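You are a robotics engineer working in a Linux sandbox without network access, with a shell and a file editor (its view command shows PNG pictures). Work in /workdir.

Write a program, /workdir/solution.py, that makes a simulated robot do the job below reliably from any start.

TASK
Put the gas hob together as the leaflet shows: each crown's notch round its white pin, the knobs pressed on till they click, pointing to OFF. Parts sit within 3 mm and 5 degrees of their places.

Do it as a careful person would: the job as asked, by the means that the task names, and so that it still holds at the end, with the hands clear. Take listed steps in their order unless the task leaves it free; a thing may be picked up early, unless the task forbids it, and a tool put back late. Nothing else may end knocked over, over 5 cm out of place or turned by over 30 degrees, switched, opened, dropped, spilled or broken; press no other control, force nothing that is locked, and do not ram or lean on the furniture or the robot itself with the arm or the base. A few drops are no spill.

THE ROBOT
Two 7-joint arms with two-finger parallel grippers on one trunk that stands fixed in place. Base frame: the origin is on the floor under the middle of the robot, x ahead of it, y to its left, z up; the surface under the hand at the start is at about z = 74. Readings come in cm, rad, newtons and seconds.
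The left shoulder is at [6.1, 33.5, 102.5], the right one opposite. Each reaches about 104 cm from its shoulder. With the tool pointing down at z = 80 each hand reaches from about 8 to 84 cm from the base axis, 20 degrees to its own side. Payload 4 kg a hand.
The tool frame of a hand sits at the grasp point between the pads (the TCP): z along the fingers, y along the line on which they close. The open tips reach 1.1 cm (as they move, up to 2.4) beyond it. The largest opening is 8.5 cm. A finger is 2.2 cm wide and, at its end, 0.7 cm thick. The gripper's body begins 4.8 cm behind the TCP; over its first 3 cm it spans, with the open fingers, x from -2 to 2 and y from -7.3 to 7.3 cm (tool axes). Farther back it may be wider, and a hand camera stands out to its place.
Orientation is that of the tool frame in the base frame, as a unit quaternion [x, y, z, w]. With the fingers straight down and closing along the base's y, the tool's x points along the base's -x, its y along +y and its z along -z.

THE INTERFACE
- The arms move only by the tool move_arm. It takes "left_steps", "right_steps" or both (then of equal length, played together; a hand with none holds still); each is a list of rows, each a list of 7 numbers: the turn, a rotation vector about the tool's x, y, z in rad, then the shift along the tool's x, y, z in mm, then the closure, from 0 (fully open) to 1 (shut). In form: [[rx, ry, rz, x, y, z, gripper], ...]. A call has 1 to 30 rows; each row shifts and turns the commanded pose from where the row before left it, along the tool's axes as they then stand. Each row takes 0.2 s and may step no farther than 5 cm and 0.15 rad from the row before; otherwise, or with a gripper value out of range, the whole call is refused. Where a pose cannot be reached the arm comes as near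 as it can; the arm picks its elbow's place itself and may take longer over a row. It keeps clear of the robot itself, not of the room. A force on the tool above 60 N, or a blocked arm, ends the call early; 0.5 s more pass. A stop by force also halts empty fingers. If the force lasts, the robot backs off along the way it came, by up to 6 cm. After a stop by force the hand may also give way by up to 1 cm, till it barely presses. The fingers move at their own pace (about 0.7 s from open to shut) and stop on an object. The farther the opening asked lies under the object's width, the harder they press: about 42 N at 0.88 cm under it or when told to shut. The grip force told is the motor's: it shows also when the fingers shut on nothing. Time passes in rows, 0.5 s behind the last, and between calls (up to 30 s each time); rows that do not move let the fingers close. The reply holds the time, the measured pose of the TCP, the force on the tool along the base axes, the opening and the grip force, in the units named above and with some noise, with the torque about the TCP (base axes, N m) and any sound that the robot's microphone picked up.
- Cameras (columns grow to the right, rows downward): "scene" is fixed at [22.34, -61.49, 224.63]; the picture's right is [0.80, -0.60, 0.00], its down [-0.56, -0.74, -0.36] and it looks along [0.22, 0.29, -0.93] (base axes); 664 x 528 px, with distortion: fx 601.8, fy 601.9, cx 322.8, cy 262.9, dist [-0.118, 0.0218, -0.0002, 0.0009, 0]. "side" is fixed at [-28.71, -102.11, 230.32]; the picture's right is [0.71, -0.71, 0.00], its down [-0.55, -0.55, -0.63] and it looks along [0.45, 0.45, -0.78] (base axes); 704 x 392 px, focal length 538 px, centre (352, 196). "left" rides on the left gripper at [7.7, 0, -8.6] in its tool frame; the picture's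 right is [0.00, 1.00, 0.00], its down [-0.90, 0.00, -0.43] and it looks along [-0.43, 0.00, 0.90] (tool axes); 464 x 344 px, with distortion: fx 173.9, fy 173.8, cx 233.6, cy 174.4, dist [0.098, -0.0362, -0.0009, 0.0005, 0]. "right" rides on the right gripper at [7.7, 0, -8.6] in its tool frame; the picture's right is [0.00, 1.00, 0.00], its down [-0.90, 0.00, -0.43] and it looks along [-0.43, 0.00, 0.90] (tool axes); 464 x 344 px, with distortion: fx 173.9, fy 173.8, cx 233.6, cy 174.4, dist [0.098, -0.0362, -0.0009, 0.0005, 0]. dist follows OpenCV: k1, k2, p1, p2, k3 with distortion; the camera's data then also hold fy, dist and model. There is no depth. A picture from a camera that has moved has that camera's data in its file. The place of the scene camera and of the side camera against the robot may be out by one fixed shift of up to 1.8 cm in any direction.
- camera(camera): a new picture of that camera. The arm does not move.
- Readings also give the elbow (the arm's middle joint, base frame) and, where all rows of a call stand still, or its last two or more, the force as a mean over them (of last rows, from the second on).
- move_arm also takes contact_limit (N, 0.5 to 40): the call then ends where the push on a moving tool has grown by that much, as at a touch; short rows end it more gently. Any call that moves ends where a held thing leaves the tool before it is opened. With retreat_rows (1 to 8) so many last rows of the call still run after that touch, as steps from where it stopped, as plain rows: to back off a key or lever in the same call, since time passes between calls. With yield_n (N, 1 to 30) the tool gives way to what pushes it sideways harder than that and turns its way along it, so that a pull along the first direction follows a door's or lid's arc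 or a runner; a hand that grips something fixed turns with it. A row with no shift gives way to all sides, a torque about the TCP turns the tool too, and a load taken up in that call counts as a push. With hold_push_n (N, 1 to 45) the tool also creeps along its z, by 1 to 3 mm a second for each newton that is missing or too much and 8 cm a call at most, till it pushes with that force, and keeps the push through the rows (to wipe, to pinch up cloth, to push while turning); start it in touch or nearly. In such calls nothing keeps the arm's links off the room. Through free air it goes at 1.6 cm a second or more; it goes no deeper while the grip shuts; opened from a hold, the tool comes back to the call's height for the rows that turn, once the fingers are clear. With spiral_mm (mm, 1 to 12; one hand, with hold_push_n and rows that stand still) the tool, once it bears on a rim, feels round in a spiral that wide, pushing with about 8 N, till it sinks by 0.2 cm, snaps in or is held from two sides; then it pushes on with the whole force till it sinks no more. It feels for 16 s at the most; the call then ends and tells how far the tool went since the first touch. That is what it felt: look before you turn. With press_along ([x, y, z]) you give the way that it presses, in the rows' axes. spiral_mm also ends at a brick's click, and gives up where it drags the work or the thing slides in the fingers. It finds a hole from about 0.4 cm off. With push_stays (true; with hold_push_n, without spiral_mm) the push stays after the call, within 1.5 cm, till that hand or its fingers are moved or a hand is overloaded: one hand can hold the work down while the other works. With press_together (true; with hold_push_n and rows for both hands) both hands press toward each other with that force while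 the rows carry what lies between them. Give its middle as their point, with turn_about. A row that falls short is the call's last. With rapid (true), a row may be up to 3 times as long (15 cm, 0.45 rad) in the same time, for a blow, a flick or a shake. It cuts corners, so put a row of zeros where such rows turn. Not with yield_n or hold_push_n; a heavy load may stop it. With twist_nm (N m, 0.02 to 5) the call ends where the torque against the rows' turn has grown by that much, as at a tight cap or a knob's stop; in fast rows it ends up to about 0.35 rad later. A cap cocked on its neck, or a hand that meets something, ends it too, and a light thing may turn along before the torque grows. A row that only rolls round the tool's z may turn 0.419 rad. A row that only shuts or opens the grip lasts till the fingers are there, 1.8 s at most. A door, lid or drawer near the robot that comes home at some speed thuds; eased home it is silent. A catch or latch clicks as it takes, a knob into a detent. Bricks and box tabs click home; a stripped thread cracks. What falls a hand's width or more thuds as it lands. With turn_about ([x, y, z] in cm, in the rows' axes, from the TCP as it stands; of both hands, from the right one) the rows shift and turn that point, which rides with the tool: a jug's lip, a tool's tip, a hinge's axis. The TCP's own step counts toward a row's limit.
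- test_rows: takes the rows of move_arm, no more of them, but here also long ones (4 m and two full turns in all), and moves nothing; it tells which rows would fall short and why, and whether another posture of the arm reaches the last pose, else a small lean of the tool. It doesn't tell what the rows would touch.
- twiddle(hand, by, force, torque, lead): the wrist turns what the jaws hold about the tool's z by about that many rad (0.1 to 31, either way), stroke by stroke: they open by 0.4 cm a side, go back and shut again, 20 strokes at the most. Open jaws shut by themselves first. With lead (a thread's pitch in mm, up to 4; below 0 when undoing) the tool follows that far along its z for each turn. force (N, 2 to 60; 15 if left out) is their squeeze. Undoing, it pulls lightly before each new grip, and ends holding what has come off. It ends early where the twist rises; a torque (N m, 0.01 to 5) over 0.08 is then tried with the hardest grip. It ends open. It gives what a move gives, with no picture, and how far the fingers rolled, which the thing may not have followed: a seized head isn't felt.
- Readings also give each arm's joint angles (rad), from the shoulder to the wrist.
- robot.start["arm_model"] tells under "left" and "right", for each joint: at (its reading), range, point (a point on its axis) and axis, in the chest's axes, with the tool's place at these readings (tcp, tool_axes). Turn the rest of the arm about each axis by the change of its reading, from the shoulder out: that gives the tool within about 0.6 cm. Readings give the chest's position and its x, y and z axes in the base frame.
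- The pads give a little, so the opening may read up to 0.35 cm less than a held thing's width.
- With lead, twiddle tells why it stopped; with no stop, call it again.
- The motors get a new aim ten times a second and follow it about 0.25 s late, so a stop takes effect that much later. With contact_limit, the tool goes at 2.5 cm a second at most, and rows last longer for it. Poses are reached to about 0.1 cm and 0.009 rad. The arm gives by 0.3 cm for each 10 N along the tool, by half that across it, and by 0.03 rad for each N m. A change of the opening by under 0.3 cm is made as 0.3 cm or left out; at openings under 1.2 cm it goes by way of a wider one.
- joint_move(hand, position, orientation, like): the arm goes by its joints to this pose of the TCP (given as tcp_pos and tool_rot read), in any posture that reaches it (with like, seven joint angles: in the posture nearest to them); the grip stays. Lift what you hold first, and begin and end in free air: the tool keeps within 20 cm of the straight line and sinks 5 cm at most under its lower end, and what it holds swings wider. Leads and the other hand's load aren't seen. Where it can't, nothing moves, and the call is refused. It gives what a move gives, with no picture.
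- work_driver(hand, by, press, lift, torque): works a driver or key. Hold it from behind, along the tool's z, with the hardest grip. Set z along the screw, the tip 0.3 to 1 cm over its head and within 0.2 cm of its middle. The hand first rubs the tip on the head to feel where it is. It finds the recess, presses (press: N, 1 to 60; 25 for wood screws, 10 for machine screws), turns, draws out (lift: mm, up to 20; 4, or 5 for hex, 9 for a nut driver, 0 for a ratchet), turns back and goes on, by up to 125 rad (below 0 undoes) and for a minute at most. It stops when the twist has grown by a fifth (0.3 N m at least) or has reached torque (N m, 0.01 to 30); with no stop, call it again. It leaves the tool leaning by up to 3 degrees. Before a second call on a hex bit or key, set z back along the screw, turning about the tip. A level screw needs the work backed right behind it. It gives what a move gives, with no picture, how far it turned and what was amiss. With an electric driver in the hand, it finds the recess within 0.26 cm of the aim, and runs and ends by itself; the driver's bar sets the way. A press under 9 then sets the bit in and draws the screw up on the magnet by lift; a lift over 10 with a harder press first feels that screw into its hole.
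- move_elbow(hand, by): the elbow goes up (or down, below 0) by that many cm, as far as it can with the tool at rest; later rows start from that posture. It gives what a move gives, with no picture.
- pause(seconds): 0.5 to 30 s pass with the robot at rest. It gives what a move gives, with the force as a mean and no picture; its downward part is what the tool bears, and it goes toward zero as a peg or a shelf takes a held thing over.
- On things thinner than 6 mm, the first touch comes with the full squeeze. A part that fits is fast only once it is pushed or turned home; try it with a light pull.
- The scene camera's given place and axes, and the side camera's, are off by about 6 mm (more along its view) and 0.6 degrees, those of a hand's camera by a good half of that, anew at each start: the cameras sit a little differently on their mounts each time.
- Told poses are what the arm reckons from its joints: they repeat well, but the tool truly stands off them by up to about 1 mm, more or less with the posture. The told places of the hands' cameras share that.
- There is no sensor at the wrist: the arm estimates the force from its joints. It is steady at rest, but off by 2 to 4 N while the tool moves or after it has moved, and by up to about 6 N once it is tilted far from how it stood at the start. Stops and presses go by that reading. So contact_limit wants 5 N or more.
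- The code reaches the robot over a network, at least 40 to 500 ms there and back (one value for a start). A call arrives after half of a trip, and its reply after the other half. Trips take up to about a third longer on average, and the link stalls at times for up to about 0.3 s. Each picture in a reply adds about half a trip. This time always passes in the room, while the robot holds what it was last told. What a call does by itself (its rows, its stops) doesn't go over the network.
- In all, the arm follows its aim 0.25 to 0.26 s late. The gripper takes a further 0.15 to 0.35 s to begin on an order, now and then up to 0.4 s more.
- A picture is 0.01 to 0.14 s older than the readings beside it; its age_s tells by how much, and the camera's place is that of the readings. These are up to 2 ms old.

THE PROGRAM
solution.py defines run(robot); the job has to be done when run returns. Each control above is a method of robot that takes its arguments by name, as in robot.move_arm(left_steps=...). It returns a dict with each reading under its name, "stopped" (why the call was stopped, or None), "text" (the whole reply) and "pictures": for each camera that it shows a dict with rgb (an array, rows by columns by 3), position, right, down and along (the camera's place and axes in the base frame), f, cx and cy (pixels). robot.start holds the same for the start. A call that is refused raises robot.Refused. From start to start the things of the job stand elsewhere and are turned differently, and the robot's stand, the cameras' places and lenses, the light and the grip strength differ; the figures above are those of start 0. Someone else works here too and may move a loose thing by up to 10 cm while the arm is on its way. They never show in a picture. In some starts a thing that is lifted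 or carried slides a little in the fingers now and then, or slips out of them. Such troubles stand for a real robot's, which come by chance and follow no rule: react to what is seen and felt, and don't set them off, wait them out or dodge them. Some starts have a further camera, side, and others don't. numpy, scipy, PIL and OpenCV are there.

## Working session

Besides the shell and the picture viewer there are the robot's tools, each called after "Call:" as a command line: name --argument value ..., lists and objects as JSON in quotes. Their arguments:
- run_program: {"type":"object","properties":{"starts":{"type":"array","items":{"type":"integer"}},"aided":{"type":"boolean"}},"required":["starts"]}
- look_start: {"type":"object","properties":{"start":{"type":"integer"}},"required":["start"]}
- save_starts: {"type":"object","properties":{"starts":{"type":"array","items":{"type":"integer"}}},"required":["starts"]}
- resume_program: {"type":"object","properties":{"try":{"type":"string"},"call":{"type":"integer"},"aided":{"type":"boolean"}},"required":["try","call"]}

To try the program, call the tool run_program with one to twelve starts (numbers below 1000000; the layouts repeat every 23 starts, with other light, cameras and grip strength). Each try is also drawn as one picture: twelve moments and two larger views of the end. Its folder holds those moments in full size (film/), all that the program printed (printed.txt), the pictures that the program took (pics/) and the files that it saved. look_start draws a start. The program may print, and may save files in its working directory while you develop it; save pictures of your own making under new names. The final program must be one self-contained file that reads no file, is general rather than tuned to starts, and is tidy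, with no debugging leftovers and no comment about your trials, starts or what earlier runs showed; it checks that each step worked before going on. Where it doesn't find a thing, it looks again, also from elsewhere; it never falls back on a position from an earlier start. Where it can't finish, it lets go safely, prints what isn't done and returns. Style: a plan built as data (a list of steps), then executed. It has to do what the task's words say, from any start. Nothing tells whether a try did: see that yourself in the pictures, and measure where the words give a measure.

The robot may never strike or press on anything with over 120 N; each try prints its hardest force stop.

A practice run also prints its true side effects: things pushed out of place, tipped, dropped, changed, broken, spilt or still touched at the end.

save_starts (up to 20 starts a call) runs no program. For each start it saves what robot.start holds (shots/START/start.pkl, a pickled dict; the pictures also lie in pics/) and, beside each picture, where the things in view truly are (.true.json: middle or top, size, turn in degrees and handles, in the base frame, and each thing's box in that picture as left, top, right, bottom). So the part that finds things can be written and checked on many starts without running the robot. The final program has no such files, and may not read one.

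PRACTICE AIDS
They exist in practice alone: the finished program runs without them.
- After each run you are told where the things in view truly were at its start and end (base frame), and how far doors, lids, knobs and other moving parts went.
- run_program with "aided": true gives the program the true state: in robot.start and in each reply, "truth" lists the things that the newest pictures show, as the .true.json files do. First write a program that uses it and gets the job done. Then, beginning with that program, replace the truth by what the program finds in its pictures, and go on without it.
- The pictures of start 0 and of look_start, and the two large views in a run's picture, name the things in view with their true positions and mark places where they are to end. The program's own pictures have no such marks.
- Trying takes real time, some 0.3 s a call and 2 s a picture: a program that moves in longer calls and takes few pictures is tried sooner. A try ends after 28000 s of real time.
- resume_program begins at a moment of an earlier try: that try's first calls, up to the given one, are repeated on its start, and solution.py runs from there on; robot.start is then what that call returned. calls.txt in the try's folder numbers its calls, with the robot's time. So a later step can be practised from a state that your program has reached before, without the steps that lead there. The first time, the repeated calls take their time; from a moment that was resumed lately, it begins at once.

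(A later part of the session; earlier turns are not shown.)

```bash
cd /workdir; cat src/b_vision.py
```

```text
# --------------------------------------------------------------------------------------- vision


class View:
    """A picture, its camera's told pose put right by a frame in the room and by an error in its own axes."""

    def __init__(self, picture, frame=np.eye(4), error=np.zeros(6)):
        axes = Rotation.from_matrix(np.transpose([picture[k] for k in ("right", "down", "along")]))
        self.told = frame @ rigid(picture["position"], axes.as_matrix())
        self.pose = self.told @ nudge(error)
        self.focal = np.array([picture["f"], picture.get("fy", picture["f"])])
        self.middle = np.array([picture["cx"], picture["cy"]])
        self.dist = picture.get("dist", np.zeros(5))
        rgb = picture["rgb"].astype(np.float32)
        self.hidden = np.zeros(rgb.shape[:2], np.uint8)
        self.size = np.array(rgb.shape[1::-1])
        self.widest = 1.1 * norm(self.size / 2 / self.focal)
        grey = rgb.mean(2)
        rgb *= 150 / np.median(rgb[grey > np.median(grey)], axis=0)
        grey = rgb.mean(2)
        self.rgb = rgb
        # Each tone rises from the inside of a layer to its outside.
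        self.tones = {"dark": grey, "light": -grey,
                      "brass": rgb[..., 2] - rgb[..., 0], "red": rgb[..., 1] - rgb[..., 0]}

    def pixels(self, flat):
        k1, k2, p1, p2, k3 = self.dist
        a, b = flat[..., 0], flat[..., 1]
        r = np.minimum(a * a + b * b, self.widest ** 2)
        gain = 1 + r * (k1 + r * (k2 + r * k3))
        bent = [a * gain + 2 * p1 * a * b + p2 * (r + 2 * a * a), b * gain + p1 * (r + 2 * b * b) + 2 * p2 * a * b]
        return np.stack(bent, -1) * self.focal + self.middle

    def project(self, points):
        return self.pixels(flatten(carry(inv(self.pose), points)))

    def shows(self, pixels, border=3):
        inside = np.all((pixels >= border) & (pixels < self.size - 1 - border), axis=-1)
        index = np.where(inside[..., None], pixels + 0.5, 0).astype(int)
        return inside & (self.hidden[index[..., 1], index[..., 0]] == 0)

    def without(self, solid, margin=3):
        """The same view, but for what a solid covers in it."""
        view = copy(self)
        view.hidden = self.hidden.copy()
        for piece in solid:
            if carry(inv(self.pose), piece)[:, 2].min() > 0.5:
                hull = cv2.convexHull(np.clip(self.project(piece), -2000, 2000).round().astype(np.int32))
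                cv2.fillConvexPoly(view.hidden, hull, 1)
                cv2.polylines(view.hidden, [hull], True, 1, 2 * margin)
        return view

    def beyond(self, things):
        """The same view, but for the outlines of known things, each a solid and its pose."""
        view = self.without([])
        for solid, pose in things:
            for pixel in outline(self, solid, inv(self.pose) @ pose)[1].round().astype(int):
                cv2.circle(view.hidden, tuple(pixel), 2, 1, -1)
        return view

    def scale(self, points):
        """Pixels for each cm at some points."""
        return self.focal[0] / norm(points - self.pose[:3, 3], axis=-1)

    def sight(self, point):
        """The way from the camera to a point."""
        return (point - self.pose[:3, 3]) / norm(point - self.pose[:3, 3])

    def sample(self, image, points):
        """The image's values at a 2-D array of points in the room, and where these are in sight."""
        pixels = self.project(points).astype(np.float32)
        return cv2.remap(image, pixels, None, cv2.INTER_LINEAR, borderMode=cv2.BORDER_REPLICATE), self.shows(pixels, 1)


def flatten(points):
    return points[..., :2] / np.maximum(points[..., 2:], 0.5)


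def outline(view, solid, to_camera):
    """Points along the visible outline of a solid: in its own axes, in pixels, and their outward normals."""
    fine, focal = 3, view.focal[0]
    pieces = [(piece, flatten(carry(to_camera, piece))) for piece in solid]
    pieces = [(piece, flat) for piece, flat in pieces if np.abs(flat).max() < 1.3 * view.widest]
    if not pieces:
        return np.zeros((0, 3)), np.zeros((0, 2)), np.zeros((0, 2))
    corners = np.concatenate([piece for piece, _ in pieces])
    flat = (np.concatenate([flat for _, flat in pieces]) * focal).astype(np.float32)
    origin = flat.min(0) - 5
    cover = np.zeros(((flat.max(0) + 6 - origin) * fine).astype(int)[::-1], np.uint8)
    starts, ends, first = [], [], 0
    for piece, _ in pieces:
        hull = first + cv2.convexHull(flat[first:first + len(piece)], returnPoints=False)[:, 0]
        cv2.fillConvexPoly(cover, ((flat[hull] - origin) * fine * 8).round().astype(np.int32), 1, shift=3)
        starts += [*hull]
        ends += [*hull[1:], hull[0]]
        first += len(piece)
    starts, ends = np.array(starts), np.array(ends)
    lengths = norm(flat[ends] - flat[starts], axis=1)
    counts = np.where(lengths > 0.3, np.maximum(1, (lengths / 1.5).round()), 0).astype(int)
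    edge = np.repeat(np.arange(len(counts)), counts)
    share = (np.arange(len(edge)) - (np.cumsum(counts) - counts)[edge] + 0.5) / counts[edge]
    starts, ends = starts[edge], ends[edge]
    points = corners[starts] + (corners[ends] - corners[starts]) * share[:, None]
    at = flatten(carry(to_camera, points)) * focal
    along = (flat[ends] - flat[starts]) / lengths[edge, None]

    def covered(out):
        index = ((at + out * along[:, ::-1] * (1, -1) - origin) * fine).round().astype(int)
        return cover[index[:, 1], index[:, 0]] > 0

    pixels = view.pixels(at / focal)
    along_bent = view.pixels((at + along) / focal) - pixels
    normals = along_bent[:, ::-1] * (1, -1) / norm(along_bent, axis=1, keepdims=True)
    keep = covered(-0.7) & ~covered(0.7) & ~covered(1.5) & ~covered(2.3) & view.shows(pixels)
    return points[keep], pixels[keep], normals[keep]


def seek_edges(view, tone, pixels, normals, reach):
    """The place of the best edge along each normal, and whether there is one."""
    steps = np.arange(-reach - 1, reach + 1.01, 0.25)
    track = pixels[:, None] + normals[:, None] * steps[:, None]

    def rises(image):
        values = map_coordinates(image, [track[..., 1], track[..., 0]], order=1, mode="nearest")
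        return values[:, 6:] - values[:, :-6]

    if tone == "any":
        rise = norm([rises(view.rgb[..., k]) for k in range(3)], axis=0) / np.sqrt(3)
    else:
        rise = rises(view.tones[tone])
    steps = steps[3:-3]
    best = np.argmax(rise * (1 - 0.3 * (steps / reach) ** 2), axis=1)
    peak = rise[np.arange(len(best)), best]
    weights = np.maximum(rise - 0.6 * peak[:, None], 0) * (np.abs(steps - steps[best, None]) < 1.6)
    offsets = (weights * steps).sum(1) / (weights.sum(1) + 1e-9)
    found = (peak > (5 if tone == "any" else 9)) & (best > 0) & (best < len(steps) - 1)
    return pixels + normals * offsets[:, None], found


def fit(sights, spreads, reaches, tolerance=0.8):
    """Finds the parameters that lay models' outlines on the pictures' edges.

    A sight is a view, a model and a function from the parameters to the model's pose in the camera's
    axes. Gives the parameters, the share of the outline that lies on edges, and the outline's length.
    """
    spreads = np.array(spreads, float)
    params, share, length = np.zeros(len(spreads)), 0.0, 0
    for reach in reaches:
        matches, length = [], 0
        for view, model, to_camera in sights:
            for tone, solid in model:
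                points, pixels, normals = outline(view, solid, to_camera(params))
                edges, found = seek_edges(view, tone, pixels, normals, reach)
                matches.append((view, to_camera, points[found], edges[found], normals[found]))
                length += len(points)
        if length < 8:
            return params, 0.0, length

        def misses(p):
            return np.concatenate([((view.pixels(flatten(carry(to_camera(p), points))) - edges) * normals).sum(1)
                                   for view, to_camera, points, edges, normals in matches])

        miss = misses(params)
        slopes = np.array([(misses(params + 1e-3 * unit) - miss) * 1e3 for unit in np.eye(len(params))]).T
        step = np.zeros(len(params))
        for _ in range(5):
            weights = 1 / (1 + ((miss + slopes @ step) / max(0.4, reach / 4)) ** 2)
            step = -np.linalg.solve(slopes.T * weights @ slopes + np.diag(spreads ** -2),
                                    slopes.T * weights @ miss + params / spreads ** 2)
        params = params + step
        share = np.sum(np.abs(miss + slopes @ step) < tolerance) / length
    return params, share, length


FLAT = (2, 2, 1e-4, 1e-5, 1e-5, 0.5)  # the spreads of a thing that lies flat at a known height
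FREE = (0.5, 0.5, 0.3, 0.08, 0.08, 0.2)


def fit_pose(views, model, pose, spreads=FLAT, reaches=(4, 3, 2, 2)):
    """Refines a pose by shifts and turns in its own axes; gives it with the share and length of its outline."""
    def sight(view):
        to_camera = inv(view.pose) @ pose
        return view, model, lambda p: to_camera @ nudge(p)

    tolerance = max(0.8, 0.1 * views[0].scale(pose[:3, 3]))
    params, share, length = fit([sight(view) for view in views], spreads, reaches, tolerance)
    return pose @ nudge(params), share, length


class TopView:
    """A picture laid onto a level square of the room, as seen from straight above."""

    def __init__(self, view, centre, half, cell=0.25):
        self.view, self.cell = view, cell
        axis = np.arange(-half, half, cell)
        self.xy = np.stack(np.meshgrid(centre[0] + axis, centre[1] + axis, indexing="ij"), -1)

    def layer(self, image, z):
        return self.view.sample(image, np.dstack([self.xy, np.full(self.xy.shape[:2], z)]))

    def darkness(self, z, span):
        """From 0 to 1, how much darker each place is than its surroundings within span."""
        grey, seen = self.layer(self.view.tones["dark"], z)
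        around = cv2.morphologyEx(cv2.blur(grey, (3, 3)), cv2.MORPH_CLOSE, np.ones((int(span / self.cell) | 1,) * 2))
        return np.clip((1 - grey / (around + 1) - 0.1) / 0.4, 0, 1) * seen

    def stencil(self, half):
        n = int(half / self.cell)
        return np.mgrid[-n:n + 1, -n:n + 1].astype(np.float32) * self.cell

    def peaks(self, score, least, spacing):
        tops = np.argwhere((score == maximum_filter(score, int(2 * spacing / self.cell) | 1)) & (score > least))
        return sorted(map(tuple, tops), key=lambda at: -score[at])

    def match(self, image, pattern, half, yaws):
        """For each place the best score of a pattern (inside and outside masks of x and y), and its yaw."""
        x, y = self.stencil(half)
        scores = []
        for yaw in yaws:
            inside, outside = pattern(x * np.cos(yaw) + y * np.sin(yaw), y * np.cos(yaw) - x * np.sin(yaw))
            kernel = inside / inside.sum() - outside / outside.sum()
            scores.append(cv2.filter2D(image, -1, kernel.astype(np.float32), borderType=cv2.BORDER_CONSTANT))
        return np.max(scores, 0), np.array(yaws)[np.argmax(scores, 0)]


def hob_pattern(x, y):
    to_socket = np.min([np.hypot(np.abs(x - bx) - FOOT, np.abs(y - by) - FOOT) for bx, by, _ in BURNERS.values()], 0)
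    to_base = np.min([np.hypot(x - bx, y - by) - radius for bx, by, radius in BURNERS.values()], 0)
    return ((to_socket < 1.0) | (np.abs(to_base + 0.2) < 0.6),
            (np.abs(to_socket - 1.8) < 0.4) | (np.abs(to_base - 1.7) < 0.6))


def support_pattern(x, y):
    to_frame = np.abs(np.maximum(np.abs(x), np.abs(y)) - FOOT)
    return to_frame < 0.45, np.abs(to_frame - 1.5) < 0.4


def find_hob(view, centre, half, yaws):
    """The hob's pose as this view has it, or None."""
    z = TABLE_HEIGHT + PLATE_HEIGHT
    top = TopView(view, centre, half, 0.3)
    score, yaw = top.match(top.darkness(z, 9), hob_pattern, 22, yaws)
    for at in top.peaks(score, 0.1, 5)[:3]:
        pose, share, length = fit_pose([view], HOB_MODEL, level(*top.xy[at], z, yaw[at]),
                                       (2, 2, 2, 0.01, 0.01, 0.2), (5, 4, 3, 2, 2))
        if share > 0.5 and length > 200:
            return pose
    return None


def find_leaflet(view, hob):
    """The pose behind the hob at which the leaflet's drawings match the picture best."""
    u, v = np.meshgrid(np.linspace(0.02, 0.98, 25), np.linspace(0.02, 0.98, 17))
    ink = sum(dark * ((u > left) & (u < right) & (v > top) & (v < bottom))
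              for left, right, top, bottom, dark in LEAFLET_DRAWINGS).ravel()
    ink = (ink - ink.mean()) / ink.std()
    sheet = np.outer(1 - v, LEAFLET_RISE) + np.outer(0.5 - u, (0, LEAFLET_WIDTH, 0))
    grey = cv2.GaussianBlur(view.tones["light"], (0, 0), 2.5)
    best = np.array([28.0, 0.0, 0.0])
    for steps, counts in (((1.5, 1.5, 0.07), (7, 14, 6)), ((0.5, 0.5, 0.02), (3, 3, 3))):
        tries = best + np.array(list(product(*[range(-n, n + 1) for n in counts]))) * steps
        values, _ = view.sample(grey, carry(np.array([hob @ level(x, y, -PLATE_HEIGHT, a) for x, y, a in tries]), sheet))
        match = values @ ink / (values.std(1) + 3) / len(ink)
        best = tries[np.argmax(match)]
    return hob @ level(best[0], best[1], -PLATE_HEIGHT, best[2])


def polar(radii, z, count=180):
    a = np.linspace(0, 2 * np.pi, count, endpoint=False)
    return np.stack([np.c_[r * np.cos(a), r * np.sin(a), np.full(count, z)] for r in radii])


def turned_to_peak(pose, signal, width):
    """The pose turned about its z so that its x points at the middle of a signal's hump."""
    step = 2 * np.pi / len(signal)
    half = int(width / 2 / step)
    near = np.argmax(uniform_filter1d(signal, 2 * half + 1, mode="wrap")) + np.arange(-2 * half, 2 * half + 1)
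    hump = signal[near % len(signal)]
    weights = np.clip(hump / (hump.max() + 1e-9) - 0.3, 1e-9, 0.3)
    return pose @ level(0, 0, 0, step * (weights @ near) / weights.sum())


def turned_to_notch(view, kind, pose):
    """The notch is where the rim of a crown's top differs from the face farther in."""
    colours, seen = view.sample(view.rgb, carry(pose, polar(kind.radius - np.array([0.2, 0.33, 0.7, 0.8]), kind.height)))
    rim, face = colours[:2].mean(0), colours[2:].mean(0)
    signal = norm(rim - face, axis=1) / (norm(face, axis=1) + 20) * seen.all(0)
    return turned_to_peak(pose, signal, 0.9 / kind.radius)


def turned_to_mark(view, pose):
    grey, seen = view.sample(view.tones["dark"], carry(pose, polar((0.5, 0.7, 0.9), KNOB.height)))
    return turned_to_peak(pose, ((grey - grey.min()) * seen).mean(0), 0.6)


@dataclass(eq=False)
class Part:
    kind: Kind
    pose: np.ndarray
    share: float = 1.0

    def solid(self):
        return placed(self.kind.solid, self.pose)

    def middle(self):
        return (self.pose @ level(0, 0, self.kind.height / 2))[:3, 3]


def measure(views, kind, pose, spreads=FLAT, rough=True):
    """A part of this kind fitted near a pose; if that is a rough one, its notch or mark is looked for anew."""
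    scale = views[0].scale(pose[:3, 3])
    reach = max(3.0, round(0.6 * scale))
    model = kind.bulk if rough else kind.model
    pose, share, length = fit_pose(views, model, pose, spreads, (reach, 0.5 * reach + 1, 2, 2))
    if rough and kind.family in ("knob", "crown"):
        pose = turned_to_mark(views[0], pose) if kind is KNOB else turned_to_notch(views[0], kind, pose)
        if kind is KNOB or scale > 7:
            pose, share, length = fit_pose(views, kind.model, pose, spreads, (3, 2, 2))
    return Part(kind, pose, share * min(1.0, length / (2.8 * kind.radius * scale * len(views))))


def fit_held(view, tool, part, looseness):
    """A held part, its pose in tool axes, fitted anew: it may have slid, swung or turned between the pads."""
    kind = part.kind
    middle = rigid(part.middle())
    to_camera = inv(view.pose) @ tool

    def pose(p):
        return middle @ nudge([*p[:5], 0]) @ inv(middle) @ part.pose @ level(0, 0, 0, p[5])

    spreads = (looseness, 0.03, looseness, 0.003, 0.2 * looseness, 0.1 if kind.family == "crown" else 0.003)
    reaches = (10, 7, 4, 2, 2) if looseness > 0.1 else (4, 3, 2, 2)
    params, share, _ = fit([(view, kind.model, lambda p: to_camera @ pose(p))], spreads, reaches)
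    return Part(kind, pose(params), share)


def candidates(top, floor):
    """Places where a part may lie on a floor of this height: the kinds it may be, x, y and yaw."""
    view = top.view
    score, yaw = top.match(top.darkness(floor + 1.9, 5), support_pattern, 11, np.arange(0, np.pi / 2, np.pi / 40))
    for at in top.peaks(score, 0.3, 5):
        yield [SUPPORT], *top.xy[at], yaw[at]

    colours, seen = top.layer(view.rgb, floor + 1.2)
    brass = ((colours[..., 0] - colours[..., 2]) / (colours[..., 0] + 30) > 0.3) & seen
    brassy = cv2.blur(brass.astype(np.float32), (int(4 / top.cell),) * 2) > 0.2

    dark = (top.darkness(floor + 1.2, 10) > 0.55).astype(np.uint8)
    dark = cv2.morphologyEx(dark, cv2.MORPH_CLOSE, np.ones((int(0.9 / top.cell) | 1,) * 2))
    depth = cv2.GaussianBlur(cv2.distanceTransform(dark, cv2.DIST_L2, 5), (0, 0), 0.4 / top.cell) * top.cell
    for at in top.peaks(depth, 1.0, 2):
        if depth[at] < 3.4 and not brassy[at]:
            yield [KNOB, *CAPS.values()], *top.xy[at], 0.0

    x, y = top.stencil(2.8)
    radius = np.hypot(x, y)
    band = ((radius > 1.3) & (radius < 2.7)).astype(np.float32)
    for at in top.peaks(cv2.filter2D(brass.astype(np.float32), -1, band / band.sum()), 0.45, 2.5):
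        yield list(CROWNS.values()), *top.xy[at], 0.0

    grey, seen = top.layer(view.tones["dark"], floor + BEZEL.height)
    slope = cv2.Sobel(grey, -1, 0, 1) + 1j * cv2.Sobel(grey, -1, 1, 0)
    doubled = slope ** 2 / (np.abs(slope) ** 2 + 20 ** 2) * seen  # an edge's way, whichever side is brighter
    spokes = (x + 1j * y) ** 2 / (radius ** 2 + 1e-6)
    rims = []
    for rim in (0.85, BEZEL.radius):
        band = np.abs(radius - rim) < 0.2
        rims.append(sum(cv2.filter2D(part(doubled).astype(np.float32), -1, part(spokes) * band / np.float32(band.sum()))
                        for part in (np.real, np.imag)))
    bright = cv2.blur(grey, (int(2.5 / top.cell),) * 2) > 0.55 * cv2.blur(grey, (int(7 / top.cell),) * 2)
    score = np.sqrt(np.clip(rims[0], 0, 1) * np.clip(rims[1], 0, 1)) * bright
    for at in top.peaks(score * ~brassy, 0.25, 2)[:12]:
        yield [BEZEL], *top.xy[at], 0.0


def find_parts(view, centre, half, floor, allowed):
    """The parts that lie flat on a floor in a square about the centre, at places where allowed(x, y) holds."""
    found = []
    for kinds, x, y, yaw in candidates(TopView(view, centre, half), floor):
        if allowed(x, y):
            found.append(max((measure([view], kind, level(x, y, floor, yaw)) for kind in kinds), key=lambda p: p.share))
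    parts = []
    for part in sorted(found, key=lambda p: -p.share):
        if part.share > 0.55 and all(apart(part.pose, other.pose) > 3.2 for other in parts):
            parts.append(part)
    return parts


def attitudes(kind):
    """Rotations that cover the ways in which a fallen part may lie."""
    tilts = {"support": (0, 10, 20, 30), "knob": (0, 30, 60, 90, 130, 180)}.get(kind.family, (0, 20, 38, 55, 70))
    for tilt in tilts:
        for way in range(0, 360, 45 if tilt < 30 or kind is SUPPORT else 30) if tilt % 180 else (0,):
            for turn in range(0, 90, 9) if kind is SUPPORT else (0,):
                yield Rotation.from_euler("ZYZ", [way, tilt, turn - way], degrees=True).as_matrix()


def find_fallen(views, kind, middles):
    """The part that fits several views best, lying anyhow with its middle near one of many points."""
    tone, solid = kind.bulk[0]
    centre, sights = middles.mean(0), []
    for view in views:
        smooth = cv2.GaussianBlur(view.tones.get(tone, view.tones["dark"]), (0, 0), 1.8)
        slope = cv2.Sobel(smooth, -1, 1, 0) + 1j * cv2.Sobel(smooth, -1, 0, 1)
        slope *= (view.hidden == 0) / (np.abs(slope) + (8 if tone == "any" else 25))
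        whole = view.without([])
        whole.hidden[:] = 0
        sights.append((whole, np.pad(slope, 1), view.project(middles), view.scale(middles) / view.scale(centre)))
    starts = []
    for rotation in attitudes(kind):
        lying = rigid((0, 0, 0), rotation) @ level(0, 0, -kind.height / 2)
        scores = np.zeros(len(middles))
        for view, slope, places, sizes in sights:
            _, pixels, normals = outline(view, solid, inv(view.pose) @ rigid(centre) @ lying)
            for k in np.linspace(0, len(pixels), 40, endpoint=False).astype(int) if len(pixels) else ():
                at = places + np.outer(sizes, pixels[k] - view.project(centre[None])[0])
                column, row = np.clip(at + 1.5, 0, view.size + 1).astype(int).T
                rise = (slope[row, column] * complex(normals[k, 0], -normals[k, 1])).real
                scores += np.abs(rise) if tone == "any" else rise
        starts.append((scores.max(), rigid(middles[scores.argmax()]) @ lying))
    parts = [measure(views, kind, pose, FREE) for _, pose in sorted(starts, key=lambda start: -start[0])[:12]]
    if kind is KNOB:
        for pose, turn in product([part.pose for part in parts[:4]], np.radians(range(0, 360, 30))):
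            parts.append(measure(views, kind, pose @ level(0, 0, 0, turn), FREE, rough=False))
    return max(parts, key=lambda part: part.share)


def calibrate(views, hob):
    """From views taken with the hand turned differently: its camera's error, the hob's pose and the fit's share."""
    def sight(view):
        return view, HOB_MODEL, lambda p: inv(view.told @ nudge(p[:6])) @ hob @ nudge(p[6:])

    spreads = (0.6, 0.6, 0.6, 0.01, 0.01, 0.01, 1, 1, 0.1, 0.001, 0.001, 0.03)
    params, share, _ = fit([sight(view) for view in views], spreads, (10, 8, 5, 3, 2, 2))
    return params[:6], hob @ nudge(params[6:]), share
```

```bash
cd /workdir; cat src/c_motion.py
```

```text
# --------------------------------------------------------------------------------------- motion


class Trouble(Exception):
    """Something did not go as it should."""


class Slipped(Trouble):
    """A held part has left the fingers."""

    def __init__(self, part):
        super().__init__(f"the {part.kind.name} has slipped out of the fingers")
        self.part = part


class Hemmed(Trouble):
    """There is no room for the fingers about a part."""


class Hopeless(Exception):
    """The job can't be finished."""


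def cloud(solid, step):
    """Points on a solid's edges and across it, about a step apart."""
    points = []
    for piece in solid:
        shares = np.linspace(0, 1, int(norm(np.ptp(piece, axis=0)) / step) + 2)[:, None, None, None]
        between = (piece[:, None] * shares + piece * (1 - shares)).reshape(-1, 3)
        points += [piece, between[np.unique((between / step).round(), axis=0, return_index=True)[1]]]
    return np.concatenate(points)


@cache
def hand_points(opening):
    fingers = finger_solid(opening)
    return np.concatenate([cloud(fingers[:4], 0.6), cloud(fingers[4:], 1.5), cloud(PALM_SOLID, 3.0)])


class Ground:
    """A map of how high things stand on a floor about the hob."""

    CELL, HALF = 0.2, 90

    def __init__(self, hob, solid, floor):
        self.corner = hob[:2, 3] - self.HALF
        heights = np.full((round(2 * self.HALF / self.CELL),) * 2, floor, np.float32)
        for piece in sorted(solid, key=lambda piece: piece[:, 2].max()):
            if piece[:, 2].max() > floor:
                corners = ((piece[:, :2] - self.corner)[:, ::-1] / self.CELL * 8).round().astype(np.int32)
                cv2.fillConvexPoly(heights, cv2.convexHull(corners), piece[:, 2].max(), shift=3)
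        self.widened = {0: heights}

    def height(self, points, margin):
        """The greatest height within a margin of each point."""
        if margin not in self.widened:
            disc = cv2.getStructuringElement(cv2.MORPH_ELLIPSE, (2 * round(margin / self.CELL) + 1,) * 2)
            self.widened[margin] = cv2.dilate(self.widened[0], disc)
        index = np.clip((points[..., :2] - self.corner) / self.CELL + 0.5, 0, len(self.widened[0]) - 1).astype(int)
        return self.widened[margin][index[..., 0], index[..., 1]]

    def gap(self, points, margin):
        return (points[..., 2] - self.height(points, margin)).min(-1)

    def crowding(self, points):
        """For each set of points a cost that grows as things stand nearer, and is endless where they touch."""
        return sum(np.where(self.gap(points, margin) < -0.2, cost, 0.0)
                   for margin, cost in ((0, np.inf), (0.2, 3.0), (0.4, 1.0), (0.8, 0.3), (1.4, 0.1)))


class Arm:
    UPPER, FORE, HAND = 42.1, 31.4, 30.95
    STILL = [0.0] * 6

    def __init__(self, robot, side):
        self.robot, self.side, self.sign = robot, side, 1 if side == "left" else -1
        chest = rigid(robot.start["chest position"], np.transpose(robot.start["chest axes"]))
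        self.shoulder = carry(chest, np.array(robot.start["arm_model"][side]["point"]))[1]
        self.rest = tool_pose(self.shoulder + (16, 37 * self.sign, -5), 0.4 * self.sign)
        self.read(robot.start)
        self.camera_frame, self.camera_error = np.eye(4), np.zeros(6)
        self.closure = 0.0
        self.held = None  # the part between the fingers, its pose in tool axes
        self.hold = None
        self.clicked = False

    def read(self, reply):
        self.reply = reply
        rotation = Rotation.from_quat(reply[f"{self.side}_tool_rot"]).as_matrix()
        self.pose = rigid(reply[f"{self.side}_tcp_pos"], rotation)
        self.opening = reply[f"{self.side}_opening"]
        self.joints = reply[f"{self.side}_joint angles"]

    def call(self, control, **arguments):
        try:
            self.read(getattr(self.robot, control)(**arguments))
        except self.robot.Refused as refusal:
            raise Trouble(f"the {self.side} arm has refused a move ({refusal})") from refusal

    def solid(self):
        return placed(finger_solid(np.clip(self.opening, 0, OPEN)) + PALM_SOLID, self.pose)

    def look(self):
        view = View(self.robot.camera(camera=self.side)["pictures"][self.side], self.camera_frame, self.camera_error)
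        if self.camera_error.any():
            self.pose = view.told @ inv(CAMERA_MOUNT)
        return view.without(self.solid(), 3 if self.camera_error.any() else 10)

    def wrist(self, poses):
        return poses[..., :3, 3] - self.HAND * poses[..., :3, 2] - self.shoulder

    def azimuth(self, poses):
        wrist = self.wrist(poses)
        return np.arctan2(wrist[..., 1], wrist[..., 0])

    def bend(self, poses):
        """For each tool pose the angle between forearm and tool, the elbow being up."""
        wrist = self.wrist(poses)
        span, azimuth = norm(wrist, axis=-1), self.azimuth(poses)
        at_wrist = (span ** 2 + self.FORE ** 2 - self.UPPER ** 2) / (2 * span * self.FORE)
        slope = np.arcsin(wrist[..., 2] / span) - np.arccos(np.clip(at_wrist, -1, 1))
        forearm = np.stack([np.cos(slope) * np.cos(azimuth), np.cos(slope) * np.sin(azimuth), np.sin(slope)], -1)
        return np.arccos(np.clip((forearm * poses[..., :3, 2]).sum(-1), -1, 1))

    def strain(self, poses):
        """For each tool pose a cost that grows towards the joints' limits, and is endless out of reach."""
        span, bend = norm(self.wrist(poses), axis=-1), self.bend(poses)
        turn = np.abs(wrap(yaw_of(poses) - self.azimuth(poses)))
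        cost = (0.05 * turn ** 2 + np.maximum(turn - 2.2, 0) + 0.1 * np.maximum(span - 68, 0)
                + 6 * np.maximum(0.4 - bend, 0) + 2 * np.maximum(bend - 1.7, 0) + 20 * poses[..., 2, 1] ** 2)
        return np.where((span < 72) & (span > 27) & (bend < 1.87) & (turn < 2.5), cost, np.inf)

    def figures(self, pose, turn=0.0):
        """A pose as the wrist's x and y, the TCP's z, yaw, lean and roll; the yaw lies near the azimuth plus turn."""
        yaw, pitch, roll = Rotation.from_matrix((pose @ FLIP)[:3, :3]).as_euler("ZYX")
        near = self.azimuth(pose) + turn
        return np.array([*self.wrist(pose)[:2], pose[2, 3], near + wrap(yaw - near), -pitch, roll])

    def between(self, start, goal, shares):
        """Poses on the way on which the wrist goes straight and the hand turns within its range."""
        figures = start + np.outer(shares, goal - start)
        poses = np.array([tool_pose((0, 0, z), *angles) for _, _, z, *angles in figures])
        poses[:, :2, 3] = figures[:, :2] - self.wrist(poses)[:, :2]
        return poses

    def here(self):
        return self.figures(self.pose, 0.0 if self.twisted() else -self.sign * self.joints[6])

    def leg(self, start, goal, pace):
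        """Rows from start to goal of at most pace each, easing in and out."""
        shares = np.linspace(0, 1, 21)
        steps = self.differences(self.between(start, goal, shares))
        effort = np.cumsum([0, *np.maximum(norm(steps[:, 3:], axis=1) / 10 / pace, norm(steps[:, :3], axis=1) / 0.13)])
        count = int(effort[-1]) + (3 if effort[-1] > 1 else 1)
        if count > 28:
            return self.leg(start, (start + goal) / 2, pace) + self.leg((start + goal) / 2, goal, pace)
        speeds = np.minimum(3, np.minimum(np.arange(count), np.arange(count)[::-1]) + 1)
        marks = np.interp(np.cumsum(speeds) / speeds.sum() * effort[-1], effort + 1e-9 * shares, shares)
        return [self.differences(self.between(start, goal, [0, *marks[:-1], 1])).tolist()]

    @staticmethod
    def differences(poses):
        steps = inv(poses[:-1]) @ poses[1:]
        return np.c_[Rotation.from_matrix(steps[:, :3, :3]).as_rotvec(), 10 * steps[:, :3, 3]]

    def send(self, rows, **options):
        self.call("move_arm", **{f"{self.side}_steps": [[*row, self.closure] for row in rows]}, **options)
        self.clicked |= any(sound in str(self.reply.get("heard")) for sound in ("snap", "click"))
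        if self.held and (self.opening < self.hold.width - 0.45 or "left the tool" in self.reply["text"]):
            raise Slipped(self.release())
        return self.reply["stopped"]

    def release(self):
        """Gives the held part as it stands in the room, and no longer counts it as held."""
        part, self.held = Part(self.held.kind, self.pose @ self.held.pose), None
        return part

    def twisted(self):
        """Whether the shoulder or the wrist has gone over to its other side."""
        return self.joints[1] < 0 or self.joints[5] < 0

    def settle(self):
        """Brings an arm with an empty hand back to its usual posture, the elbow up, if it has strayed from that."""
        if self.twisted():
            nearer = -0.3 * self.wrist(self.pose)[:2] * (norm(self.wrist(self.pose)[:2]) > 50)
            for shift in ((0, 0, 6), (*nearer, max(self.shoulder[2] + 2 - self.pose[2, 3], 0))):
                with suppress(Trouble):
                    self.move(rigid(shift) @ self.pose, 4.0)
            if self.pose[2, 3] > self.shoulder[2] - 5:
                self.call("joint_move", hand=self.side, position=self.rest[:3, 3].tolist(),
                          orientation=Rotation.from_matrix(self.rest[:3, :3]).as_quat().tolist(),
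                          like=[-float(self.azimuth(self.rest)), 0.3, 0.0, 1.8, 0.0, 1.0, 0.0])
        elif abs(self.joints[2]) > 0.6:
            self.call("move_elbow", hand=self.side, by=15.0)

    def follow(self, stations, pace):
        """Goes through free air by stations given as figures, and checks that the hand has come to the last."""
        calls = [[]]
        for start, goal in zip([self.here(), *stations], stations):
            if np.abs(goal - start).max() > 1e-4:
                for rows in self.leg(start, goal, pace):
                    if len(calls[-1]) + len(rows) > 28:
                        calls.append([])
                    calls[-1] += rows
        calls[-1] += [self.STILL]
        for rows in calls:
            if self.send(rows):
                raise Trouble(f"the {self.side} hand was stopped on its way")
            if "out of reach" in self.reply["text"]:
                raise Trouble(f"the {self.side} hand can't go that way")
        miss = np.abs(self.here() - stations[-1])
        if miss[2] > 1.5 or miss[:2].max() > 2.5 or miss[3:].max() > 0.1:
            raise Trouble(f"the {self.side} hand fell short")

    def move(self, goal, pace=2.0):
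        """A short straight move through free air."""
        self.follow([self.figures(goal, self.here()[3] - self.azimuth(self.pose))], pace)

    def travel(self, goal, ground, hub):
        """Rises, crosses no higher than the ground demands, and comes straight down to the goal."""
        points = np.concatenate([hand_points(round(min(self.opening, OPEN))), hand_points(0)])
        if self.held:
            points = np.concatenate([points, cloud(self.held.solid(), 1.5)])
        else:
            self.settle()
        start, end = self.here(), self.figures(goal)
        routes = [[start, end]]
        for share, upright in product((0.25, 0.5, 0.75), (False, True)):
            _, _, z, yaw, lean, roll = middle = start + share * (end - start)
            x, y = self.between(middle, middle, [0])[0, :2, 3]
            drawn_in = tool_pose((min(x, hub), y, z), yaw, 0.0 if upright else lean, roll)
            routes.append([start, self.figures(drawn_in, yaw - self.azimuth(drawn_in)), end])

        def rated(route):
            poses = np.concatenate([self.between(a, b, np.linspace(0, 1, 25)) for a, b in zip(route, route[1:])])
            height = (poses[:, 2, 3] - ground.gap(carry(poses, points), 1.6)).max() + 1.2
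            poses[:, 2, 3] = np.maximum(poses[:, 2, 3], height)
            awkward = 40 * max(0.4 - self.bend(poses).min(), 0) + 10 * np.isinf(self.strain(poses)).mean()
            return height + len(route) + awkward, height, route

        _, height, route = min(map(rated, routes), key=lambda rating: rating[0])
        above = [np.array([*station[:2], max(station[2], height), *station[3:]]) for station in route]
        self.follow([*above, end], 3.0 if self.held else 4.5)

    def set_opening(self, opening):
        self.closure = float(np.clip(1 - opening / OPEN, 0, 1))
        self.send([self.STILL])

    def lower(self, goal, limit):
        """Lines up over a goal and goes straight down to it, slowly at the end; tells whether a touch ended that."""
        if np.abs(self.pose - goal)[:2].max() > 0.3 or np.abs(self.pose - goal)[:3, :3].max() > 0.03:
            self.move(raised(goal, self.pose[2, 3] - goal[2, 3]))
        height = self.pose[2, 3] - goal[2, 3]
        slow = min(height, 0.9)
        heights = [height, *np.linspace(height, slow, int((height - slow) / 0.5) + 2), *np.linspace(slow, 0, 6)[1:]]
        rows = self.differences(np.array([self.pose, *[raised(goal, height) for height in heights]]))
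        return bool(self.send(rows.tolist(), contact_limit=limit))

    def press(self, force):
        """Pushes slowly straight down till the push has grown by a force."""
        self.send([[0, 0, 0, *(-2 * self.pose[2, :3])]] * 22, contact_limit=force)
```

```bash
cd /workdir; sed -n 1,330p src/d_job.py
```

```text
# ---------------------------------------------------------------------------------------- holds

ALL_ROUND = np.radians(range(-180, 180, 15))


@dataclass(eq=False)
class Hold:
    """A way to have a part between the fingers."""
    tool: np.ndarray  # the tool's pose in the part's axes
    width: float
    slack: float  # how much wider the fingers stand before and after
    cost: float
    final: bool  # whether the part can be seated in this hold


def holds_at(point, yaws, width, slack, final=True, leans=(0, 10, 20, 30, 40, 50, -10, -20)):
    """Holds whose pads reach down to a point, at each of some yaws and leans."""
    holds = []
    for yaw, lean in product(yaws, np.radians(leans)):
        tips = level(*point, yaw) @ tool_pose((PAD * np.sin(lean), 0, PAD * abs(np.sin(lean))), 0, lean)
        cost = 4 * lean ** 2 + 0.5 * abs(lean) + (0.0 if final else 0.3)
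        holds.append(Hold(tips @ level(0, 0, -tip_reach(width)), width, slack, cost, final))
    return holds


@cache
def holds_of(kind):
    width = 2 * kind.radius
    if kind.family == "crown":  # to seat it, the pads have to be clear of the notch and of the pin
        return (holds_at((0, 0, 0.3), np.radians([-45, -15, 15, 45, 135, 165, 195, 225]), width, 1.2)
                + holds_at((0, 0, 0.3), np.radians([-105, -75, 75, 105]), width, 1.2, final=False))
    if kind.family == "cap":
        return holds_at((0, 0, 0.4), [0], width, 1.2)
    if kind is BEZEL:
        return holds_at((0, 0, 0.2), [0], width, 1.2)
    if kind is SUPPORT:
        return holds_at((3, 0, 3.5), [0, np.pi], 0.64, 1.4)
    return (holds_at((0, 0, 1.68), [0, np.pi], 1.2, 1.4)
            + holds_at((0, 0, 0.25), ALL_ROUND[::2], width, 1.2, False, (0, 10, 20, 30, 45, 60, -15, -30)))


def best_tools(arm, kind, pose, ground):
    """For each hold of a kind: what it costs an arm at a part in this pose, and the best tool pose for it."""
    holds = holds_of(kind)
    turns = np.array([level(0, 0, 0, yaw) for yaw in np.arange(0, 2 * np.pi - 0.01, kind.period or np.pi / 12)])
    tools = pose @ turns @ np.array([hold.tool for hold in holds])[:, None]
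    costs = arm.strain(tools) + arm.strain(raised(tools, 8))
    for hold, tool, cost in zip(holds, tools, costs):
        usable = np.isfinite(cost)
        points = np.concatenate([hand_points(hold.width), hand_points(hold.width + hold.slack)])
        cost[usable] += ground.crowding(carry(tool[usable], points))
    return costs.min(1), tools[np.arange(len(holds)), costs.argmin(1)]


@dataclass
class Transfer:
    cost: float
    arm: Arm
    hold: Hold
    pick: np.ndarray  # the tool's poses
    put: np.ndarray
    final: bool

    @property
    def goal(self):
        return self.put @ inv(self.hold.tool)


def best_transfer(kind, picks, puts, final, failed):
    """The cheapest way for one of the arms, given best_tools for each arm at both ends, and the holds that failed."""
    holds, transfers = holds_of(kind), []
    for arm in picks:
        own = [hold.cost + failed[arm, hold] if hold.final or not final else np.inf for hold in holds]
        costs = picks[arm][0] + puts[arm][0] + own
        best = np.argmin(costs)
        transfers.append(Transfer(costs[best], arm, holds[best], picks[arm][1][best], puts[arm][1][best], final))
    return min(transfers, key=lambda transfer: transfer.cost)


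# ----------------------------------------------------------------------------------------- plan


@dataclass(frozen=True)
class Step:
    kind: Kind
    place: str
    seat: tuple  # x, y, z and yaw in the hob's axes
    push: float = 0.0  # the force with which it is pressed home till it clicks

    def __str__(self):
        return f"{self.kind.name} on the {self.place}"


PLAN = [
    *[Step(CROWNS[size], f"{size} burner", (x, y, 0.6, np.pi)) for size, (x, y, _) in BURNERS.items()],
    *[Step(CAPS[size], f"{size} burner", (x, y, 1.66, 0.0)) for size, (x, y, _) in BURNERS.items()],
    *[Step(SUPPORT, f"{size} burner", (x, y, 0.0, 0.0)) for size, (x, y, _) in BURNERS.items()],
    *[Step(BEZEL, f"{name} spindle", (x, y, 0.0, 0.0)) for name, (x, y) in SPINDLES.items()],
    *[Step(KNOB, f"{name} spindle", (x, y, 0.95, 0.0), push=40.0) for name, (x, y) in SPINDLES.items()],
]


# ---------------------------------------------------------------------------- what stands where


class Worktop:
    """What is known of the hob, the leaflet and the parts."""

    def __init__(self, hob, leaflet):
        self.hob, self.leaflet = hob, leaflet
        self.loose = []  # a part whose share is 0 has only been lost sight of about there
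        self.seated = set()
        self.blocked = []  # solids that were felt, not seen

    def seat(self, step):
        return self.hob @ level(*step.seat)

    def parts(self):
        return [*self.loose, *[Part(step.kind, self.seat(step)) for step in PLAN if step in self.seated]]

    def missing(self, kind):
        return sum(part.kind is kind and part.share > 0 for part in self.parts()) < kind.count

    def table(self):
        return self.hob[2, 3] - PLATE_HEIGHT

    def floor(self, x, y):
        return self.hob[2, 3] if self.on_hob(x, y) else self.table()

    def lies_flat(self, part):
        return tilt_of(part.pose) < 0.06 and abs(part.pose[2, 3] - self.floor(*part.pose[:2, 3])) < 0.3

    def ground(self, without=None, least=0.0):
        solid = placed(HOB_SOLID, self.hob) + placed(LEAFLET_SOLID, self.leaflet) + self.blocked
        solid += [piece for part in self.parts() if part.share and part is not without for piece in part.solid()]
        return Ground(self.hob, solid, self.table() + least)

    def skyline(self):
        """The ground, with room for whatever may lie on it unseen."""
        lost = any(not part.share for part in self.loose)
        return self.ground(least=SUPPORT.height + (PLATE_HEIGHT + 2.0 if lost else 0.0))

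    def local(self, x, y):
        return (inv(self.hob) @ (x, y, 0, 1))[:2]

    def on_hob(self, x, y, margin=0.0):
        return np.all(np.abs(self.local(x, y)) < np.array(PLATE) + margin)

    def on_table(self, x, y, margin=0.0):
        inside = all(low + margin < value < high - margin for value, (low, high) in zip(self.local(x, y), WORKTOP))
        return inside and not self.on_hob(x, y, margin)

    def on_plate(self, x, y):
        """Whether a place on the hob is off the burners and the spindles."""
        taken = [*BURNERS.values(), *[(*spindle, 0.8) for spindle in SPINDLES.values()]]
        return self.on_hob(x, y) and all(norm(self.local(x, y) - (a, b)) > radius + 1 for a, b, radius in taken)

    def grid(self, xs, ys):
        """Points on the table and the plate, in rows along the hob's axes."""
        return np.array([(x, y, self.floor(x, y)) for x, y, _ in carry(self.hob, np.array(list(product(xs, ys, [0]))))])

    def free_spots(self, kind, ground):
        """A few places on the table or the plate, near the robot and well apart, with room for a part and fingers."""
        room = 1.42 * kind.radius + 0.6 if kind is SUPPORT else kind.radius + 1.8
        grid = self.grid(np.arange(-16, 14, 1.0), np.arange(-55, 56, 1.0))
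        spots = []
        for spot in sorted(grid[ground.gap(grid[:, None], room) > -0.05], key=lambda at: np.hypot(at[0], 0.7 * at[1])):
            if (len(spots) < 7 and all(norm(spot - other) > 9 for other in spots)
                    and (self.on_table(*spot[:2], room) or self.on_hob(*spot[:2], -room))):
                spots.append(spot)
        return spots

    def take_in(self, view, centre, half):
        """Brings the list of loose parts up to date with what a view shows lying flat about a centre."""
        view = view.without(placed(LEAFLET_SOLID, self.leaflet))
        found = find_parts(view, centre, half, self.table(), self.on_table)
        if self.on_hob(*centre, half):
            found += find_parts(view, self.hob[:2, 3], 22, self.hob[2, 3], self.on_plate)
        found = [part for part in found if sum(step.kind is part.kind for step in self.seated) < part.kind.count]

        def gone(part):
            corners = np.concatenate(part.solid())
            in_sight = view.shows(view.project(corners)).all() and np.abs(corners[:, :2] - centre).max() < half
            seen_anew = any(other.kind is part.kind and (apart(part.pose, other.pose) < 3 or part.kind.count == 1)
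                            for other in found)
            return part.share and (in_sight and self.lies_flat(part) or seen_anew)

        self.loose = [part for part in self.loose if not gone(part)] + found
        self.loose = [part for part in self.loose if part.share or self.missing(part.kind)]
        return found

    def take_in_fallen(self, views, kind, centre):
        """Looks in several views for a part that lies anyhow near a centre; gives it, or None."""
        ground, span = self.ground(), 6 if kind is SUPPORT else 9
        axis = np.arange(-span, span, 0.4)
        places = np.array([(x, y, self.floor(x, y)) for x, y in centre + np.array(list(product(axis, axis)))])
        highest = ground.height(places, kind.radius) + max(kind.height / 2 + 0.8, min(kind.radius, 3.0))
        rises = kind.height / 2 + np.arange(-0.2, 9, 0.5)
        middles = np.concatenate([places[places[:, 2] + rise < highest] + (0, 0, rise) for rise in rises])
        known = [(HOB_MODEL[0][1], self.hob), *[(part.kind.solid, part.pose) for part in self.parts() if part.share]]
        part = find_fallen([view.beyond(known) for view in views], kind, middles)
        if part.share < 0.55:
            return None
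        self.loose = [other for other in self.loose if other.share or other.kind is not kind] + [part]
        return part

    def hob_in(self, view, covering):
        """The hob's pose as a view has it. If the hob has been shifted, that is taken note of."""
        view = view.without([piece for part in [*self.parts(), covering] for piece in part.solid()])
        hob, share, length = fit_pose([view], HOB_MODEL, self.hob, (0.1, 0.1, 0.03, 1e-4, 1e-4, 0.002), (3, 2, 2))
        if share > 0.55:
            return hob
        hob, share, length = fit_pose([view], HOB_MODEL, self.hob, FLAT, (14, 10, 6, 3, 2))
        if share > 0.7 and length > 150:
            self.hob = hob
        return self.hob


# ------------------------------------------------------------------------------------------ job


class Job:
    def __init__(self, robot):
        self.robot = robot
        self.arms = [Arm(robot, side) for side in ("left", "right")]
        self.worktop = None
        self.scene_frame = np.eye(4)
        self.failed = Counter()  # how often each arm's holds have come to nothing

    # Going and looking

    def park(self, *arms):
        for arm in arms:
            if apart(arm.pose, arm.rest) > 3:
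                self.travel(arm, arm.rest)

    def travel(self, arm, goal):
        if goal is not arm.rest:
            self.park(*[other for other in self.arms if other is not arm])
        arm.travel(goal, self.worktop.skyline(), self.worktop.hob[0, 3])

    def vantage(self, point, distance, slant, earlier):
        """The arm and the tool pose for a look at a point at some slant, and otherwise than in earlier views."""
        angles = np.array(list(product(ALL_ROUND, np.arange(-0.05, 1.0, 0.15), (0.25, 0.6) if slant else (0.25,))))
        tools = np.array([tool_pose(point, yaw, lean)
                          @ level(*distance * np.array([np.sin(off), 0, -np.cos(off)]) - CAMERA_MOUNT[:3, 3])
                          for yaw, lean, off in angles])
        tools[:, 2, 3] += np.maximum(1.2 - self.worktop.skyline().gap(carry(tools, hand_points(OPEN)), 1.6), 0)
        sights = point - (tools @ CAMERA_MOUNT)[:, :3, 3]
        distances = norm(sights, axis=1)
        sights /= distances[:, None]
        costs = 4 * (np.arccos(np.minimum(-sights[:, 2], 1)) - slant) ** 2 + angles[:, 1] ** 2 + 0.1 * distances
        for view in earlier:
            costs += 6 * np.maximum(0.8 - norm(sights - view.sight(point), axis=1), 0)
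        costs = np.array([costs + arm.strain(tools) + 0.003 * norm(tools[:, :2, 3] - arm.pose[:2, 3], axis=1)
                          + 0.5 * (apart(arm.pose, arm.rest) < 3) for arm in self.arms])
        side, best = np.unravel_index(costs.argmin(), costs.shape)
        return (self.arms[side], tools[best]) if np.isfinite(costs.min()) else (None, None)

    def look_at(self, part, slant=0.0, earlier=()):
        """A hand camera's view of a part's place, or None if that is out of reach."""
        point = part.middle() + (0, 0, part.kind.height / 2)
        arm, tool = self.vantage(point, 20.0 if part.kind is SUPPORT or not part.share else 16.0, slant, earlier)
        if arm is None:
            return None
        arm.closure = 0.0
        self.travel(arm, tool)
        return arm.look()

    def scene_view(self):
        view = View(self.robot.camera(camera="scene")["pictures"]["scene"], self.scene_frame)
        return view.without([piece for arm in self.arms for piece in arm.solid()])

    def survey(self):
        self.park(*self.arms)
        self.worktop.take_in(self.scene_view(), self.worktop.hob[:2, 3], 70)

    # Setting up

    def first_views(self):
        """Views of the whole table: the scene camera's, then each hand's from high up."""
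        for arm in self.arms:
            arm.follow([arm.figures(arm.rest)], 4.5)
        yield self.scene_view()
        for arm in self.arms:
            arm.follow([arm.figures(tool_pose((*arm.shoulder[:2] * (1, 0.3) + (52, 0), arm.shoulder[2] + 8), 0, 0.6))], 4.5)
            view = arm.look()
            arm.follow([arm.figures(arm.rest)], 4.5)
            yield view

    def set_up(self):
        """Finds the hob, the leaflet and the parts, and puts the cameras right by the hob."""
        for view in self.first_views():
            seen = find_hob(view, (65, 0), 55, np.radians(range(-180, 180, 5)))
            if seen is not None:
                break
        else:
            raise Hopeless("the hob is not in sight")
        hob = level(*seen[:2, 3], TABLE_HEIGHT + PLATE_HEIGHT, yaw_of(seen))
        view.pose = hob @ inv(seen) @ view.pose
        self.worktop = Worktop(hob, find_leaflet(view, hob))
        hobs = [self.calibrate(arm) for arm in self.arms]
        self.worktop.hob = level(*np.mean(hobs, axis=0)[:3, 3], yaw_of(sum(hobs)))
        self.worktop.leaflet = self.worktop.hob @ inv(hob) @ self.worktop.leaflet
        self.park(*self.arms)
        view = self.scene_view()
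        seen = find_hob(view, hob[:2, 3], 27, [yaw_of(hob)])
        if seen is not None:
            self.scene_frame = self.worktop.hob @ inv(seen)
            view.pose = self.scene_frame @ view.pose
            self.worktop.take_in(view, hob[:2, 3], 70)

    def calibrate(self, arm):
        """Looks at the hob with the hand turned four ways; gives the hob's pose as this arm has it."""
        hob = self.worktop.hob
        towards = (arm.shoulder - hob[:3, 3])[:2] / norm((arm.shoulder - hob[:3, 3])[:2])
        azimuth = np.arctan2(-towards[1], -towards[0])
        for height in (11, 14, 9):
            views, shifts = [], []
            for turn, lean, back in ((1.6, 0.0, 9), (0.0, 0.05, 12), (0.0, 0.5, 3), (-1.6, 0.0, 9)):
                place = hob[:3, 3] + (*back * towards, height)
                self.travel(arm, tool_pose(place, azimuth + turn * arm.sign, lean))
                views.append(arm.look())
                shifts.append((arm.pose @ CAMERA_MOUNT - views[-1].told)[:3, 3])
            rough = find_hob(views[2], hob[:2, 3], 27, yaw_of(hob) + np.array([-0.04, 0, 0.04]))
            start = hob if rough is None else level(*rough[:2, 3], hob[2, 3], yaw_of(rough))
            error, found, share = calibrate(views, start)
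            if share > 0.6:
```

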